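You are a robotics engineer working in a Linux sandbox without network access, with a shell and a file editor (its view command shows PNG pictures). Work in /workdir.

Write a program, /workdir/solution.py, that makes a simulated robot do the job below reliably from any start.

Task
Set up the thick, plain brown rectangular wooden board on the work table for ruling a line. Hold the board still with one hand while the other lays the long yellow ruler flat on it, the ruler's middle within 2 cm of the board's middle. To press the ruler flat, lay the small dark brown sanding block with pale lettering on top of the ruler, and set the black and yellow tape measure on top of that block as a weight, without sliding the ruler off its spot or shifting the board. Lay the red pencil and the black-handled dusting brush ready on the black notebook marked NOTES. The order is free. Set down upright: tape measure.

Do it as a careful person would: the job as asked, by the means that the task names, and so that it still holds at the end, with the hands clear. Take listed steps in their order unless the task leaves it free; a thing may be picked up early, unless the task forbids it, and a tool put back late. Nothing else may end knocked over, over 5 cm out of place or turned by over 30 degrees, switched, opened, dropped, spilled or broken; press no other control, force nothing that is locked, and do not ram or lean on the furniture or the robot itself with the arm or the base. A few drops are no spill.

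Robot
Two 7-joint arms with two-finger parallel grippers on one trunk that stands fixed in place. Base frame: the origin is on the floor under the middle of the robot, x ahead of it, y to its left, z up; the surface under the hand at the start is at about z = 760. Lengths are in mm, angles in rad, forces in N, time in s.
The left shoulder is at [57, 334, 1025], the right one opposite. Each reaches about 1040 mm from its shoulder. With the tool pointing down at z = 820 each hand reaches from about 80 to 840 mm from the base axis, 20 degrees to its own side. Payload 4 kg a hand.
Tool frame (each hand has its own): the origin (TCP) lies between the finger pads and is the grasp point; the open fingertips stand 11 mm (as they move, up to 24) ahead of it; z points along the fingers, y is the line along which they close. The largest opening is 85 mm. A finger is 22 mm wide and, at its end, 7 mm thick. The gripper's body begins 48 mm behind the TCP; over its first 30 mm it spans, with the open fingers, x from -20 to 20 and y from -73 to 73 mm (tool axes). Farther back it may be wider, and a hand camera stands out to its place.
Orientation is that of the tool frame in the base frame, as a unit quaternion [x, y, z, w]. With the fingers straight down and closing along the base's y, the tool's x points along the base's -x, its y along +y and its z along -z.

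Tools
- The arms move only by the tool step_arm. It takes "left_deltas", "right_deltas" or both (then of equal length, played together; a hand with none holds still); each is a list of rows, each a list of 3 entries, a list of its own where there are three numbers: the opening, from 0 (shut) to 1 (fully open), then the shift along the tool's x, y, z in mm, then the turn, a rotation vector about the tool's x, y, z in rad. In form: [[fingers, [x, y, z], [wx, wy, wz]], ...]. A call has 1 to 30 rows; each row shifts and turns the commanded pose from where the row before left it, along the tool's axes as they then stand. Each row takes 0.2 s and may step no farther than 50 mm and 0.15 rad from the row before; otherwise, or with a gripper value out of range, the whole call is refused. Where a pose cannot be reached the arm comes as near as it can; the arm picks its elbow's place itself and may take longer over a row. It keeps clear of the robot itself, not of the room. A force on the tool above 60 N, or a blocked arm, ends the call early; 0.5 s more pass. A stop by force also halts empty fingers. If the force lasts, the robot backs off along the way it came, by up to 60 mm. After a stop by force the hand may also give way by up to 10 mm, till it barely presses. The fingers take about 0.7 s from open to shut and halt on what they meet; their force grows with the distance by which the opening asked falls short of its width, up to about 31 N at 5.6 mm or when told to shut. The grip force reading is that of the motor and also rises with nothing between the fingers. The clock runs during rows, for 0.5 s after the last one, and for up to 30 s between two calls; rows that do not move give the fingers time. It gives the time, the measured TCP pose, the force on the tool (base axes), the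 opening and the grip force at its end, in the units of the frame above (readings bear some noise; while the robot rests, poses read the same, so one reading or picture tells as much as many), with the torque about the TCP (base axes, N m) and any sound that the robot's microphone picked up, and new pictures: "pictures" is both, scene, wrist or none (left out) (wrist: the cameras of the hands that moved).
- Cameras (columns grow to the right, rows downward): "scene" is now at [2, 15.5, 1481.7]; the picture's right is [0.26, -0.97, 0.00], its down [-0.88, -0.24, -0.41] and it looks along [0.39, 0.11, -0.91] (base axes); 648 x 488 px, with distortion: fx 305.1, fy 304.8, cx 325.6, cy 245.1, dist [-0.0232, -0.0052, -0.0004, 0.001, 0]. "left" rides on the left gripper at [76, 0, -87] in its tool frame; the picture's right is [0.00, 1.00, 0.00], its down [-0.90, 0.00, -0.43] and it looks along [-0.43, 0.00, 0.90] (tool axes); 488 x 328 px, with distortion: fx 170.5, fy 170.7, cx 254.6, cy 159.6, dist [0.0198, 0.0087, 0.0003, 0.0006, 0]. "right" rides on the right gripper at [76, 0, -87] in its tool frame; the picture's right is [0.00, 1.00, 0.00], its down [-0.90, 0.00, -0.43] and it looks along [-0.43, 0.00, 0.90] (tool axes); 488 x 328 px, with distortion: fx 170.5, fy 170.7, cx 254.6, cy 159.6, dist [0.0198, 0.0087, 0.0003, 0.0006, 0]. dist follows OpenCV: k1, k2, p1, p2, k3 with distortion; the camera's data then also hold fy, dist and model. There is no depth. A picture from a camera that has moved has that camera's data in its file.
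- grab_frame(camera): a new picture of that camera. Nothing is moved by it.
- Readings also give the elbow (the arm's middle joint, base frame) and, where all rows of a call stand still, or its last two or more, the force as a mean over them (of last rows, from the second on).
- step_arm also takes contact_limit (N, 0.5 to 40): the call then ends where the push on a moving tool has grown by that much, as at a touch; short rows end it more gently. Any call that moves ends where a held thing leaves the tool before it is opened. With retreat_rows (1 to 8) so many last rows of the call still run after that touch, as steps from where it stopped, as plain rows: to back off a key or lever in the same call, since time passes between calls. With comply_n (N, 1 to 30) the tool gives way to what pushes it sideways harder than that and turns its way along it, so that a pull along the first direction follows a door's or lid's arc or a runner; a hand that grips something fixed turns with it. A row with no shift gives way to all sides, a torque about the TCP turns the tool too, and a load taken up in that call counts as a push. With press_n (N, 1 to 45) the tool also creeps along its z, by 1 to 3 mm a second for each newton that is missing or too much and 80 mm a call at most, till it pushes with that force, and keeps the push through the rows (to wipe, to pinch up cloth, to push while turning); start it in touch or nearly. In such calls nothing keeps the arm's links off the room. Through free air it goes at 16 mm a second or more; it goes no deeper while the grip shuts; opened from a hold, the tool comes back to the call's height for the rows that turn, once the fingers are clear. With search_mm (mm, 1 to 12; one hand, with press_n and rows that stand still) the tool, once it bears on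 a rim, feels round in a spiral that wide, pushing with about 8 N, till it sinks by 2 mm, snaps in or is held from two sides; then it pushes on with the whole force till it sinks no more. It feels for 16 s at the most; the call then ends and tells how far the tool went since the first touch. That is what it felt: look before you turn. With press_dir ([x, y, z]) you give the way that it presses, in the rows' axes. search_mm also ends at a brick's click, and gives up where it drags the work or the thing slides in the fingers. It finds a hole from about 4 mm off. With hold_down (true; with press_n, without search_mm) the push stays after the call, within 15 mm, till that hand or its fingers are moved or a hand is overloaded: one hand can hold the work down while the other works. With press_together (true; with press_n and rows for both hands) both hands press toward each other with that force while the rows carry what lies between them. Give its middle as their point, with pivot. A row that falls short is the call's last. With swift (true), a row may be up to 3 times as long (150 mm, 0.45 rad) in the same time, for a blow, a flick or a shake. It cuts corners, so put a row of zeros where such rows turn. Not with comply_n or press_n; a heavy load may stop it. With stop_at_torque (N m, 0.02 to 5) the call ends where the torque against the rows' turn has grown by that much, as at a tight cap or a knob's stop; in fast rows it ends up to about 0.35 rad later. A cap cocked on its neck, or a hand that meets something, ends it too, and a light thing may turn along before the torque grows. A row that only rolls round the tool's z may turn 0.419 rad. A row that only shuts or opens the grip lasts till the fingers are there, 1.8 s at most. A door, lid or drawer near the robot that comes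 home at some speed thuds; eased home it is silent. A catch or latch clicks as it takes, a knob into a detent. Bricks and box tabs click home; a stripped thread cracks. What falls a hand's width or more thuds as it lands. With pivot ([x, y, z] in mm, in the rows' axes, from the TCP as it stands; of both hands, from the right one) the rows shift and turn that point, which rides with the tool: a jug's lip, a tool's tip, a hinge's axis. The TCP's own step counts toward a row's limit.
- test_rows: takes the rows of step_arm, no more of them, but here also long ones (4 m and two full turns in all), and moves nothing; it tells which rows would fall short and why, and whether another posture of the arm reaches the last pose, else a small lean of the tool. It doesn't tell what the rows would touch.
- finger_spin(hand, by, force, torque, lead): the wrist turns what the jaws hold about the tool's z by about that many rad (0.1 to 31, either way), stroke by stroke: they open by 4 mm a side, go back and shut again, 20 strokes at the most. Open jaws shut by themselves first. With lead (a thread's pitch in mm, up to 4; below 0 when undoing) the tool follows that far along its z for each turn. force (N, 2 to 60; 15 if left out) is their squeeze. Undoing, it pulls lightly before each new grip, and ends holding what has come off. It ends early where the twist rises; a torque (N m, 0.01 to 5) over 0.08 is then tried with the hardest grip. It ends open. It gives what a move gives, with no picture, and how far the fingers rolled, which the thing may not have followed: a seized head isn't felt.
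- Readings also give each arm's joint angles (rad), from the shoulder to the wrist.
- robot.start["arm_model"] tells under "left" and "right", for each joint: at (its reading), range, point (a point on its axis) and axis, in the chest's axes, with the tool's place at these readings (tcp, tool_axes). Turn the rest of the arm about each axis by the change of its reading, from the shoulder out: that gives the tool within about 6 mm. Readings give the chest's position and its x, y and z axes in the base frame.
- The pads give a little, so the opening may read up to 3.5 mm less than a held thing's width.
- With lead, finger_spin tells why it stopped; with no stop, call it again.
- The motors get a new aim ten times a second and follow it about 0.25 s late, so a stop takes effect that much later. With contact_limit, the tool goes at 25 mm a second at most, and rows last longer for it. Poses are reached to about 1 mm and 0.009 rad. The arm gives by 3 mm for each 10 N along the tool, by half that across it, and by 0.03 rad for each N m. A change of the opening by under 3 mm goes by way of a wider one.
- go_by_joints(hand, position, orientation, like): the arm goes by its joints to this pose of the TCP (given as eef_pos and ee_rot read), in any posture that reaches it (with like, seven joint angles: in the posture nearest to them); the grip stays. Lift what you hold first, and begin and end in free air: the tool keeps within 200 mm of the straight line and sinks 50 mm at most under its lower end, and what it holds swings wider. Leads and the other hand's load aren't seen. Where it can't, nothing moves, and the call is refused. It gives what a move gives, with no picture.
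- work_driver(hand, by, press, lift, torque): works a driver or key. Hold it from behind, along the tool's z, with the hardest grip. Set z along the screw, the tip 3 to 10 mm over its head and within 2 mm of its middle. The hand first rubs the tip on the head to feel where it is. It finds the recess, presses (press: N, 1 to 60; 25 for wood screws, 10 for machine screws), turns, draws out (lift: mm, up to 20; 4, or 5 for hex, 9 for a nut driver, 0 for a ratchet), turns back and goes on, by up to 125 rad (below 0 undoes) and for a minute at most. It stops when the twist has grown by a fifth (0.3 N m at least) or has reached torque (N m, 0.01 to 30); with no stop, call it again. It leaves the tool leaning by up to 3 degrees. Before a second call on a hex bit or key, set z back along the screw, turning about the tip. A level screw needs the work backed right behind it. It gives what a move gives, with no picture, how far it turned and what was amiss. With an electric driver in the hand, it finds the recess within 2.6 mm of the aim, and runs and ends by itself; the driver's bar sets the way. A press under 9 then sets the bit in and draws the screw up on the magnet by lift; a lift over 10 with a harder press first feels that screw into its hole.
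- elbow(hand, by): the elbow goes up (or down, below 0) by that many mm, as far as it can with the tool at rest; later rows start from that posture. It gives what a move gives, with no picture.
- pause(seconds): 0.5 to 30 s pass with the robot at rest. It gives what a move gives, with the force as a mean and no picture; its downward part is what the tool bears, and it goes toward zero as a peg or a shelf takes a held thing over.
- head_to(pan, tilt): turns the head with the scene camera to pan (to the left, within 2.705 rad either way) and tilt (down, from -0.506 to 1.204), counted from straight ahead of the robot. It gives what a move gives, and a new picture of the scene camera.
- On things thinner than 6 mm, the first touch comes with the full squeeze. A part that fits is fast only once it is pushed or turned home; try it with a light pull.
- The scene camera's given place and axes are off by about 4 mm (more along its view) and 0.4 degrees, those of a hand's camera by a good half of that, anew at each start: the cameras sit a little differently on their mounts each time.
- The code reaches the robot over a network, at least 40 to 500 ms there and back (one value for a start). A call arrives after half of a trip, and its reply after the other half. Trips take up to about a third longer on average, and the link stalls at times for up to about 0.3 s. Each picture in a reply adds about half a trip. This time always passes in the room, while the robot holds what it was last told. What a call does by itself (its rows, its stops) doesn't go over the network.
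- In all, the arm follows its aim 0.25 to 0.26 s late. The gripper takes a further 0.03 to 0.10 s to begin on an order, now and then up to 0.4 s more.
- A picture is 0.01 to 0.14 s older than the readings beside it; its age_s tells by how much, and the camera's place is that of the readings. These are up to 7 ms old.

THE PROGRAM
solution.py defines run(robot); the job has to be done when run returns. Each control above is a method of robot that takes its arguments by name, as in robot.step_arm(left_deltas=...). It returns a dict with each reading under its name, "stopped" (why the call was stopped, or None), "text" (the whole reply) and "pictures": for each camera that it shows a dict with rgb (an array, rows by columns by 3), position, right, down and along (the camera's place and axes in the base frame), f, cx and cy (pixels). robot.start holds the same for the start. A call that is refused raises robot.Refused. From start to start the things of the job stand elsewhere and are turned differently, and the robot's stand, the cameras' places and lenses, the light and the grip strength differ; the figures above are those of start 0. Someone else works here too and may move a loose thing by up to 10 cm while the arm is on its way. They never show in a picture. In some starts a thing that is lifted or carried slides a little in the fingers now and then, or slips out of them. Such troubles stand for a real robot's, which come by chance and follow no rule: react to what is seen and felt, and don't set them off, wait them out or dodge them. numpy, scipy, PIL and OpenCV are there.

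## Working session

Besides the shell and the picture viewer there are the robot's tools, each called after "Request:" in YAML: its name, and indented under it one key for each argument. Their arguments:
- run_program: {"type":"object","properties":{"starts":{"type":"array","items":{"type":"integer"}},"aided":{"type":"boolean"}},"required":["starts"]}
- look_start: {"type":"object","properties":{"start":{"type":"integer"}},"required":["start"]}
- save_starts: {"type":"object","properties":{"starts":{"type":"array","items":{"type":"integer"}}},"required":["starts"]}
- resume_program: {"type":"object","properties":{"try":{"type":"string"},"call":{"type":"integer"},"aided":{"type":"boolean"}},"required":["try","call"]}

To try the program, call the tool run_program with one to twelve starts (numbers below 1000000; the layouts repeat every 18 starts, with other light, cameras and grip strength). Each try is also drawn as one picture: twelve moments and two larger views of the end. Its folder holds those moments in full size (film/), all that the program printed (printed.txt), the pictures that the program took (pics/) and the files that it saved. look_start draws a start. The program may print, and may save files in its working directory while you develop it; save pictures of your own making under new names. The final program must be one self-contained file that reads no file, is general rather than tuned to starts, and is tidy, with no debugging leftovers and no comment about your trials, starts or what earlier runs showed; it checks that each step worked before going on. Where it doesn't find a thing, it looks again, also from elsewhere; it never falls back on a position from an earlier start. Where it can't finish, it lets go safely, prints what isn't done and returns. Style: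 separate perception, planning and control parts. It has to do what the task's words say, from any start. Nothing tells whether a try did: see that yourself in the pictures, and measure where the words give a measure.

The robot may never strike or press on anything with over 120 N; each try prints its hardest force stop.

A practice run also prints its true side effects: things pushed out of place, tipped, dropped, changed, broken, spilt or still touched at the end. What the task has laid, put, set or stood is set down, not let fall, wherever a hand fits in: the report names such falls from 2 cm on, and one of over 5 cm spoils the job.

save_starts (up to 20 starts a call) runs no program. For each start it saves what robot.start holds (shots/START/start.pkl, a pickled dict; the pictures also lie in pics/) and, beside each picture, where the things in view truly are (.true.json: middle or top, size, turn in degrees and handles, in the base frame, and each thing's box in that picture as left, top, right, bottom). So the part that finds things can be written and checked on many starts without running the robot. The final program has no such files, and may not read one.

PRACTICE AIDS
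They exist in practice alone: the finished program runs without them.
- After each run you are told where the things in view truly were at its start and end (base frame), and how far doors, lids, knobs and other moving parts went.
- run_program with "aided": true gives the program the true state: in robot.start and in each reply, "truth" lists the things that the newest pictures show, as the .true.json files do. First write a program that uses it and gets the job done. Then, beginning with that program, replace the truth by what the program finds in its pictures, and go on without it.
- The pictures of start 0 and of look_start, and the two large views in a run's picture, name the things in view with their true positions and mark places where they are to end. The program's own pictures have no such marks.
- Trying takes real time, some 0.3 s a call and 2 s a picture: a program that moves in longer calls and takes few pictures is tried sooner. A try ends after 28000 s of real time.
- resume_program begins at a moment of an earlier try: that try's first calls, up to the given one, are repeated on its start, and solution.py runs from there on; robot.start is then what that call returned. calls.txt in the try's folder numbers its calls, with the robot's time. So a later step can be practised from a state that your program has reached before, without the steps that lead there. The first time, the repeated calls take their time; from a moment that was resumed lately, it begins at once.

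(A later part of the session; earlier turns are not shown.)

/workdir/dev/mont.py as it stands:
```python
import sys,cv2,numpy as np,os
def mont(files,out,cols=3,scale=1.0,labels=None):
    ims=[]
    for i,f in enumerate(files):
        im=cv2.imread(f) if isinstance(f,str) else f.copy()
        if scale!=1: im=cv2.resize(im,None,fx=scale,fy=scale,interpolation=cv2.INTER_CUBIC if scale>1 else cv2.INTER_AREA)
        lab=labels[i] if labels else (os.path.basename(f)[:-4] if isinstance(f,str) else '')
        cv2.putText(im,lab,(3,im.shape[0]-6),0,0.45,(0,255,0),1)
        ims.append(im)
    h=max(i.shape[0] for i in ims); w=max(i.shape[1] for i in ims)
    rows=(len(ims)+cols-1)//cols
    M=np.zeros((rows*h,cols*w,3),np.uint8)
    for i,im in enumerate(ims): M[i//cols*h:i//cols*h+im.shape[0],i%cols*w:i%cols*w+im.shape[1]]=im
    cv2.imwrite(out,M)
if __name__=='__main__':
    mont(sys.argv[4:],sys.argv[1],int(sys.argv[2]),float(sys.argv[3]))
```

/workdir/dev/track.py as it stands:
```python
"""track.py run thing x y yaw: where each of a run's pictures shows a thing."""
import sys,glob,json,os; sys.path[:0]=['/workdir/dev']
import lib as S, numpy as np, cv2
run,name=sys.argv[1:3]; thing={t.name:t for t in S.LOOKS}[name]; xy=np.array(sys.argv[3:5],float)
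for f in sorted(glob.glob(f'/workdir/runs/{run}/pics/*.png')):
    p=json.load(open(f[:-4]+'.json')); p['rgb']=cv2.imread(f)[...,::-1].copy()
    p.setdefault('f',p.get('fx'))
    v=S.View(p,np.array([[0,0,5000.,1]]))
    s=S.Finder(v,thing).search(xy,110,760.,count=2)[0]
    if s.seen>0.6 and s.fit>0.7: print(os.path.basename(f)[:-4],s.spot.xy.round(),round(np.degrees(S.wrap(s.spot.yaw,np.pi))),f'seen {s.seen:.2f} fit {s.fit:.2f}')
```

View /tmp/m3.png

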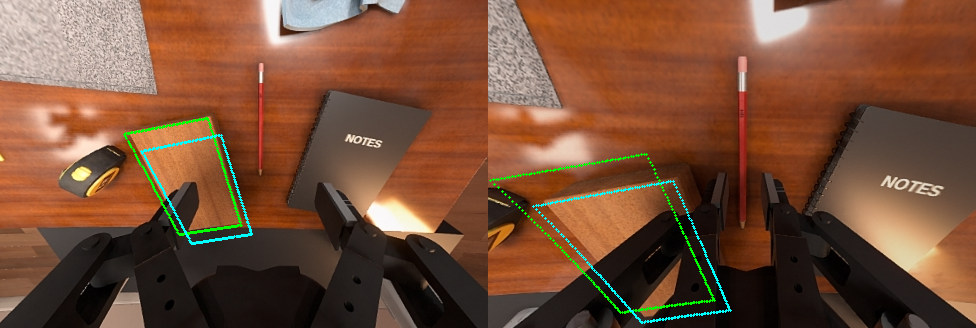

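```bash
cd /workdir && cat src/p5_job.py
```

```text
# ======================================================================================
# The job: look, take, carry, set down, check, and try again after a setback
# ======================================================================================

HEAD_POSES = ((0.15, 0.95), (-0.4, 1.0), (0.7, 1.0), (0.1, 1.2))    # pan and tilt
GOOD_FIT, POOR_FIT = 0.76, 0.62     # of a sighting: what is believed at first, and at last
HOLDING_FORCE, DRAGGING_FORCE = 10.0, 5.0
MOST_TRIES = 25                     # for each thing


class Setback(Exception):
    """A step did not work out; the job goes on from what is found afterwards."""


class Blocked(Setback):
    """A hand did not get to, or see, what it should, which speaks against trying the same plan again."""


def require(condition, complaint, setback=Setback):
    if not condition:
        raise setback(complaint)


class Job:
    def __init__(self, robot):
        self.robot, self.rig, self.scene = robot, Rig(robot), Scene()
        self.planner = None
        self.grasp = None           # of the thing that is in a hand
        self.holder = None          # the hand that presses on the board
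        self.doubted = []           # things whose spots need a close look
        self.dragged = set()        # things that were dragged, and have not been gripped since
        self.postures = {}          # each arm's joint angles at rest
        self.tries = Counter()      # for each thing
        self.misgrips = Counter()   # for each thing, in a row
        self.misses = Counter()     # for each thing, the close looks that did not show it well

    # Looking

    def view(self, camera):
        view = self.rig.view(camera)
        self.scene.terrain.clear_up(view, self.scene.spots.values())
        return view

    def convincing(self, sighting):
        """Whether to believe a sighting; the bar sinks each time that the thing was not found."""
        thing = sighting.spot.thing
        bar = max(GOOD_FIT - 0.035 * self.misses[thing], POOR_FIT)
        return sighting.seen > LOOKS[thing].least_seen and sighting.fit > bar

    def update(self, view, *things):
        """Updates the spots of the things that a view shows well, and gives those things."""
        found = []
        for thing in things:
            sighting = self.scene.in_any_form(view, thing)
            if self.convincing(sighting):
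                self.scene.settle(sighting.spot)
                found.append(sighting.spot.thing)
            else:
                self.misses[sighting.spot.thing] += 1
        return found

    def survey(self):
        """Finds all things with the head's camera, from another side if some are not in view."""
        self.rest(*HANDS)
        best, views = {}, []
        for pose in HEAD_POSES:
            self.rig.turn_head(*pose)
            views.append(self.rig.view("scene"))
            for thing in THINGS:
                if thing not in best or best[thing].score < POOR_FIT:
                    sightings = [self.scene.anywhere(views[-1], thing), best.get(thing)]
                    best[thing] = max(filter(None, sightings), key=lambda sighting: sighting.score)
                    self.scene.spots[thing] = best[thing].spot
            if min(sighting.score for sighting in best.values()) >= POOR_FIT:
                break
        self.scene.terrain = Terrain(views[0], self.scene.spots.values())
        self.planner = Planner(self.rig.arms, self.scene.spots, self.scene.terrain)

    def inspect(self, thing):
        """Looks from close by at a thing and what lies on it. Tells whether it is there."""
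        spot = self.scene.spots[thing]
        for hand, aim in self.planner.viewpoints(spot, self.rig.aims):
            self.rest(OTHER[hand])
            if self.rig.can_follow(hand, self.rig.arms[hand].route(self.rig.aims[hand], aim)):
                self.travel(hand, aim)
                return thing in self.update(self.view(hand), thing, *self.scene.riders(thing))
        return False

    def find(self, thing):
        """Finds a thing whose spot is in doubt: where it was, or else wherever the head sees it."""
        for pose in (None, *HEAD_POSES):
            if pose:
                self.scene.refuted.append(self.scene.spots[thing])
                self.rest(*HANDS)
                self.rig.turn_head(*pose)
                self.scene.spots[thing] = self.scene.anywhere(self.view("scene"), thing).spot
            if self.inspect(thing) or thing not in self.scene.spots:    # it may be there in its other form
                self.doubted.remove(thing)
                return
        raise Setback(f"the {thing.name} is not to be found")

    def confirm(self, camera, spot, tolerance):
        """Requires a close look to show a thing near a spot, and gives where it is."""
        if spot.thing not in self.update(self.view(camera), spot.thing):
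            self.doubted.append(spot.thing)
            raise Blocked(f"the {spot.thing.name} is not where it was")
        now = self.scene.spots[spot.thing]
        require(now.shift_from(spot) < tolerance, f"the {spot.thing.name} has moved")
        return now

    def confirm_destination(self, thing):
        """Requires that the pile under the loaded hand has stayed, as far as the cameras see past the load."""
        hand, before = self.grasp.hand, self.scene.spots[thing]
        close, held = self.view(hand), [self.grasp.spot(self.rig.measured(hand))]
        for camera in (hand, "scene"):
            sighting = self.scene.nearby(close if camera == hand else self.view(camera), thing, held)
            if sighting.seen > 0.25 and sighting.fit > GOOD_FIT:
                moved = sighting.spot.shift_from(before) > 30
                if moved or camera == hand:
                    self.scene.settle(sighting.spot)
                if moved:
                    self.doubted.append(thing)
                    raise Setback(f"the {thing.name} has moved")
                break
        if self.grasp.thing is TAPE and self.scene.unmoved(close, BLOCK, held).fit < POOR_FIT:
            self.grasp = replace(self.grasp, slid=45)       # as it would have to hang to push the block off
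            self.doubted += [BOARD, BLOCK]
            raise Blocked(f"the {BLOCK.name} has moved")

    def review(self):
        """Checks the finished work with the head's camera, and doubts what looks otherwise."""
        self.rest(*HANDS)
        self.rig.turn_head(*HEAD_POSES[0])
        view = self.view("scene")
        for thing, spot in self.scene.spots.items():
            sighting = self.scene.nearby(view, thing)
            if sighting.fit < POOR_FIT or sighting.spot.shift_from(spot) > 25:
                self.doubted.append(thing)

    # Moving an empty hand

    def travel(self, hand, aim):
        rig = self.rig
        rig.openings[hand] = FULL_OPENING
        arrived = rig.follow(hand, rig.arms[hand].route(rig.aims[hand], aim))
        require(arrived, f"the {hand} hand did not get through", Blocked)

    def rest(self, *hands):
        """Takes hands to their rest, and untwists an arm that has come into an odd posture."""
        rig = self.rig
        for hand in hands:
            aim = rig.arms[hand].rest_aim()
            if not rig.is_at(hand, aim):
                rig.openings[hand] = FULL_OPENING
                rig.follow(hand, rig.arms[hand].route(rig.aims[hand], aim))
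                usual = self.postures.setdefault(hand, rig.joints(hand))
                if rig.aims[hand][2] > aim[2] - 60 and np.abs(rig.joints(hand) - usual).max() > 2.3:
                    rig.change_posture(hand, aim, usual)

    def withdraw(self, hand):
        """Lifts a hand off whatever it is at, straight up until its fingers are over the things beside them."""
        rig, aim = self.rig, self.rig.aims[hand]
        if aim[2] < TABLE_Z + TRAVEL_HEIGHT:
            clear = shifted(aim, max(10, self.scene.top_near(aim[:2]) + tip_length(0) + 10 - aim[2]) * UP)
            rig.follow(hand, [clear, rig.arms[hand].within_reach(shifted(clear, 40 * UP))], CAREFUL)

    def touch(self, hand, aim, thing, leeway):
        """Sets the closed fingertips on a thing. Gives how far above the aim they met it, at most a leeway."""
        rig, arm, planned = self.rig, self.rig.arms[hand], self.scene.spots[thing]
        self.travel(hand, arm.plumb_overlook(aim[3], planned))
        aim = arm.unwound(carried_aim(aim, planned, self.confirm(hand, planned, 30)))
        rig.openings[hand] = 0
        way = [arm.within_reach(shifted(aim, height * UP)) for height in (80, 30 + leeway)]
        require(rig.follow(hand, way), f"the {thing.name} is out of reach", Blocked)
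        height = rig.feel_down(hand, aim, leeway + 1, 8)
        if height is None or abs(height) > leeway:
            self.doubted.append(thing)
            raise Blocked(f"the fingers did not meet the {thing.name}")
        return height

    # Holding the board

    def hold_board(self, hand, aim):
        self.holder = hand
        self.touch(hand, aim, BOARD, 5)
        self.rig.press_down(hand, HOLDING_FORCE)
        self.require_hold()

    def require_hold(self):
        require(self.rig.bearing(self.holder) > HOLDING_FORCE / 2, "the board is not held", Blocked)

    def release_board(self):
        """Lets go of the board, after the other hand has made room."""
        if self.holder:
            self.rest(OTHER[self.holder])
            self.withdraw(self.holder)
            self.holder = None

    # Taking a thing elsewhere

    def choose(self, thing):
        """The best transfer for a thing that the arms can follow: to its place, or else aside."""
        wanted = thing in GOES_ON and (GOES_ON[thing] not in GOES_ON or self.scene.in_place(GOES_ON[thing]))
        for transfer in self.planner.plans(thing, wanted and not self.cramped(thing)):
            ways = self.planner.ways(transfer)
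            for resting in (map(OTHER.get, ways), HANDS):       # from its rest an arm may get farther
                self.rest(*resting)
                if all(self.rig.can_follow(hand, self.rig.arms[hand].route(self.rig.aims[hand], way[0]) + way)
                       for hand, way in ways.items()):
                    return transfer
        self.doubted.append(thing)
        raise Setback(f"there is no way to move the {thing.name}")

    def approach(self, grasp):
        """Brings the opened fingers just over a thing, looking twice on the way. Gives the grasp's aim."""
        rig, hand, thing = self.rig, grasp.hand, grasp.thing
        arm, style, spot = rig.arms[hand], STYLES[thing], self.scene.spots[thing]
        self.travel(hand, arm.overlook(grasp.aim(spot), spot))
        spot = self.confirm(hand, spot, 30)
        rig.openings[hand] = style.opening
        low = arm.within_reach(shifted(arm.unwound(grasp.aim(spot)), (thing.height - style.tips + 28) * UP))
        require(rig.follow(hand, [low]), f"the {thing.name} is out of reach", Blocked)
        closer = self.scene.nearby(self.view(hand), thing).spot
        if closer.shift_from(spot) > 12:
            self.doubted.append(thing)
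            raise Blocked(f"the {thing.name} has moved")
        self.scene.settle(closer)
        return arm.unwound(grasp.aim(self.scene.spots[thing]))

    def take(self, grasp):
        """Grips a thing, after feeling with the fingertips for the ground beside it."""
        rig, hand, thing, style = self.rig, grasp.hand, grasp.thing, STYLES[grasp.thing]
        aim = self.approach(grasp)
        self.doubted.append(thing)
        self.misgrips[thing] += 1
        way = [shifted(aim, (thing.height - style.tips + 6) * UP)] + ([aim] if thing is TAPE else [])
        require(rig.follow(hand, way, GUARDED, contact_limit=4), f"the fingers met the {thing.name}", Blocked)
        if thing is not TAPE:
            above = style.tips + grasp.tip_depth(style.width) - grasp.tip_depth(style.opening)
            touch = rig.feel_down(hand, shifted(aim, -above * UP), 5, 5)
            require(touch is None or touch < max(5, thing.height - 4), f"the fingers met the {thing.name}", Blocked)
            rig.play(hand, [shifted(rig.aims[hand], (above + (4 if touch is None else 0)) * UP)])
        width = rig.set_fingers(hand, 0)
        if not style.width - 5 < width < style.width + 4:
            rig.set_fingers(hand, style.opening)
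            raise Blocked(f"the fingers did not close on the {thing.name}")
        self.grasp, self.misgrips[thing] = grasp, 0
        self.dragged.discard(thing)

    def require_grip(self):
        """Notes where the held thing is, and opens the hand if it has slipped out."""
        grasp, style = self.grasp, STYLES[self.grasp.thing]
        spot = grasp.spot(self.rig.measured(grasp.hand))
        self.scene.spots[grasp.thing] = replace(spot, base=float(self.scene.level(grasp.thing, spot.xy)))
        if self.rig.width(grasp.hand) < style.width - 5:
            self.grasp = None
            self.rig.set_fingers(grasp.hand, style.opening)
            raise Setback(f"the {grasp.thing.name} slipped out of the fingers")

    def carry(self, target):
        rig, hand = self.rig, self.grasp.hand
        way = LowPath(self.planner, self.grasp, rig.aims[hand], target, rig.aims.get(self.holder)).waypoints()
        arrived = rig.follow(hand, way, STYLES[self.grasp.thing].pace)
        self.require_grip()
        require(arrived, f"the {hand} hand did not get through", Blocked)

    def set_down(self, target):
        """Lowers the held thing until it bears on what is under it, and lets go."""
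        rig, grasp, style = self.rig, self.grasp, STYLES[self.grasp.thing]
        aim = shifted(rig.arms[grasp.hand].unwound(grasp.aim(target)), max(0, -style.tips) * UP)
        touch = rig.feel_down(grasp.hand, aim, 12, 8 + grasp.slid)
        self.require_grip()
        if touch is None:
            self.doubted += [foundation(grasp.thing), GOES_ON.get(grasp.thing, grasp.thing)]
            raise Setback(f"nothing bears the {grasp.thing.name}")
        self.let_go()
        self.scene.spots[grasp.thing] = target

    def stand_up(self):
        """Swings the toppled tape measure in the hand onto its foot, and lets go."""
        rig, hand = self.rig, self.grasp.hand
        *swing, standing = rig.arms[hand].unwound(self.grasp.righting(self.scene.spots[TOPPLED]))
        require(rig.follow(hand, swing, CAREFUL), f"the {hand} hand did not get through", Blocked)
        rig.feel_down(hand, standing, 12, 10)
        self.let_go()

    def let_go(self):
        hand, style = self.grasp.hand, STYLES[self.grasp.thing]
        self.grasp = None
        self.rig.set_fingers(hand, min(style.opening, style.width + 16))
        self.withdraw(hand)

    def perform(self, transfer):
        """Carries out a transfer, and looks at how the thing and its pile lie afterwards."""
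        grasp, arm = transfer.grasp, self.rig.arms[transfer.grasp.hand]
        base = self.scene.spots[foundation(grasp.thing)] if transfer.target.base > TABLE_Z else None
        target = partial(self.scene.following, transfer.target, base)
        if transfer.hold is not None:
            self.hold_board(OTHER[grasp.hand], transfer.hold)
            self.travel(grasp.hand, arm.overlook(grasp.aim(target()), base))
            self.confirm(grasp.hand, self.scene.spots[BOARD], 20)
        self.take(grasp)
        if transfer.rights:
            self.stand_up()
            return
        self.carry(target())
        if self.holder:
            self.require_hold()
        elif base:
            self.confirm_destination(base.thing)
        self.set_down(target())
        self.travel(grasp.hand, arm.overlook(grasp.aim(target()), base or target()))
        pile = [base.thing, *self.scene.riders(base.thing)] if base else [grasp.thing]
        if grasp.thing in self.update(self.view(grasp.hand), *pile):
            self.doubted.remove(grasp.thing)
        amiss = [thing for thing in pile if base and thing in GOES_ON and not self.scene.in_place(thing)]
        if amiss:
            self.doubted += amiss
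            raise Setback(f"the {amiss[0].name} does not seem to lie in its place")

    def bring(self, thing):
        """Gets a thing to its place, or one step nearer to that."""
        transfer = self.choose(thing)
        try:
            self.perform(transfer)
        except Blocked:
            self.planner.failed.append(transfer)
            raise
        self.clear_hands()

    # Recovering

    def cramped(self, thing):
        """Whether a flat thing on the table may lean on another, or leaves the fingers no room."""
        spot = self.scene.spots[thing]
        on_table = TABLE_Z in (spot.base, self.scene.level(thing, spot.xy))
        too_near = thing in (BLOCK, TOPPLED) and self.planner.crowding(replace(spot, base=TABLE_Z), 25) > 0
        return thing is not TAPE and on_table and (too_near or self.misgrips[thing] > 1)

    def needs_drag(self, thing):
        """Whether to drag a thing first. One that stays cramped is by turns gripped as it lies, and dragged."""
        return self.cramped(thing) and (thing not in self.dragged or self.misgrips[thing] > 0)

    def drag(self, thing):
        """Draws a thing into the open with the closed fingertips."""
        hand, aim, shift = self.planner.drag(thing)
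        self.misgrips[thing] = 0
        self.dragged.add(thing)
        self.rest(OTHER[hand])
        raised = self.touch(hand, aim, thing, BOARD.height)
        self.doubted.append(thing)
        self.rig.press_down(hand, DRAGGING_FORCE, shift - raised * UP)
        self.withdraw(hand)

    def put_aside(self):
        """Sets the held thing down on the bare table, or failing that right where it is."""
        grasp, rig = self.grasp, self.rig
        try:
            here = grasp.spot(rig.measured(grasp.hand))
            options = self.planner.place_options(grasp, here, self.planner.parking(grasp.thing, here.xy))
            require(options, f"there is no room for the {grasp.thing.name}")
            self.carry(options[0][1])
            self.set_down(options[0][1])
        except (Setback, self.robot.Refused):
            if self.grasp:
                depth = rig.measured(grasp.hand)[2] - TABLE_Z
                rig.follow(grasp.hand, [shifted(rig.aims[grasp.hand], -depth * UP)], (3.0, 0.03), contact_limit=3)
                self.let_go()

    def clear_hands(self):
        """Leaves both hands empty and off the work."""
        if self.grasp:
            self.put_aside()
        for hand in HANDS:
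            if hand != self.holder:
                self.withdraw(hand)
        self.release_board()

    # The whole

    def next_step(self):
        """The next thing that needs attention and what to do with it, or None."""
        for thing in self.doubted:
            if self.tries[thing] < MOST_TRIES:
                return thing, self.find
        for thing in (TOPPLED, *GOES_ON):
            below = GOES_ON.get(thing)
            ready = thing in self.scene.spots and (below not in GOES_ON or self.scene.in_place(below))
            if ready and not self.scene.in_place(thing):
                top = [thing, *self.scene.riders(thing)][-1]
                if self.tries[top] < MOST_TRIES and not {top, below} & set(self.doubted):
                    return top, self.drag if self.needs_drag(top) else self.bring
        return None

    def work(self):
        """Takes step after step until nothing is left that can be done."""
        while step := self.next_step():
            thing, action = step
            try:
                self.tries[thing] += action != self.find
                action(thing)
            except (Setback, self.robot.Refused) as setback:
                print(f"Setback: {setback}.")
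                self.tries[thing] += 3 * (action == self.find)
                self.clear_hands()
            self.doubted = [thing for thing in dict.fromkeys(self.doubted) if thing in self.scene.spots]

    def run(self):
        self.survey()
        for _ in range(3):
            self.work()
            self.review()
            if not self.doubted:
                break
        self.work()
        self.rest(*HANDS)
        undone = [thing for thing in GOES_ON if thing in self.doubted or not self.scene.in_place(thing)]
        for thing in undone:
            print(f"Not done: the {thing.name} is not seen to lie on the {GOES_ON[thing].name}.")
        if not undone:
            print("Done.")


def run(robot):
    Job(robot).run()
```

View /workdir/runs/054_start1048/film.png

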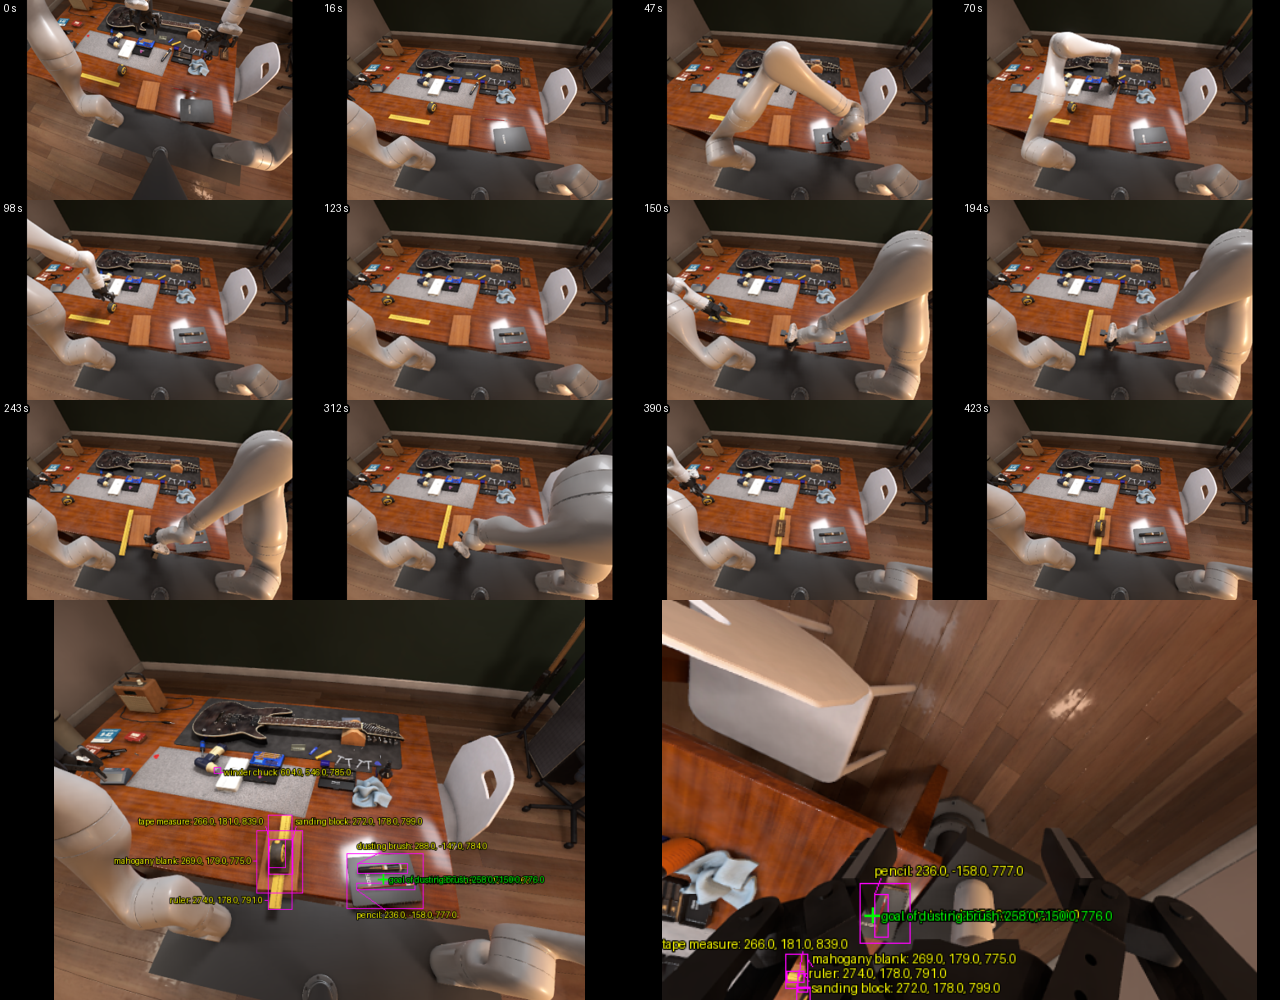

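```bash
cd /workdir && python3 dev/track.py 054_start1048 ruler 290 470 2>&1 | tail -30; ls runs/054_start1048/pics | grep png | tr '\n' ' '
```

```text
000_scene [297. 567.] 90 seen 1.00 fit 0.99
007_scene [297. 568.] 90 seen 1.00 fit 1.00
008_scene [297. 568.] 90 seen 1.00 fit 1.00
058_left [293. 560.] -90 seen 1.00 fit 0.90
061_left [293. 560.] 90 seen 1.00 fit 0.88
073_left [291. 564.] 90 seen 0.64 fit 1.06
089_left [291. 564.] 90 seen 0.95 fit 1.00
091_left [290. 568.] 90 seen 0.66 fit 1.05
000_left.png 000_right.png 000_scene.png 007_scene.png 008_scene.png 012_left.png 015_left.png 023_left.png 031_left.png 035_left.png 037_left.png 047_left.png 054_left.png 058_left.png 061_left.png 073_left.png 079_right.png 087_left.png 089_left.png 091_left.png 108_right.png 114_right.png 121_left.png 123_left.png 126_left.png 134_right.png 141_right.png 148_left.png 150_left.png 152_left.png 160_right.png 162_right.png 172_right.png 178_right.png 185_left.png 187_left.png 189_left.png 202_left.png 208_right.png 210_right.png 219_right.png 225_right.png 229_left.png 232_left.png 237_left.png 244_left.png 246_scene.png 247_scene.png 
```

```bash
cd /workdir && python3 dev/mont.py /tmp/m4.png 3 1 $(for f in 108_right 123_left 126_left 134_right 150_left 152_left 160_right 162_right 189_left; do echo runs/054_start1048/pics/$f.png; done)
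```

```text
(no output)
```

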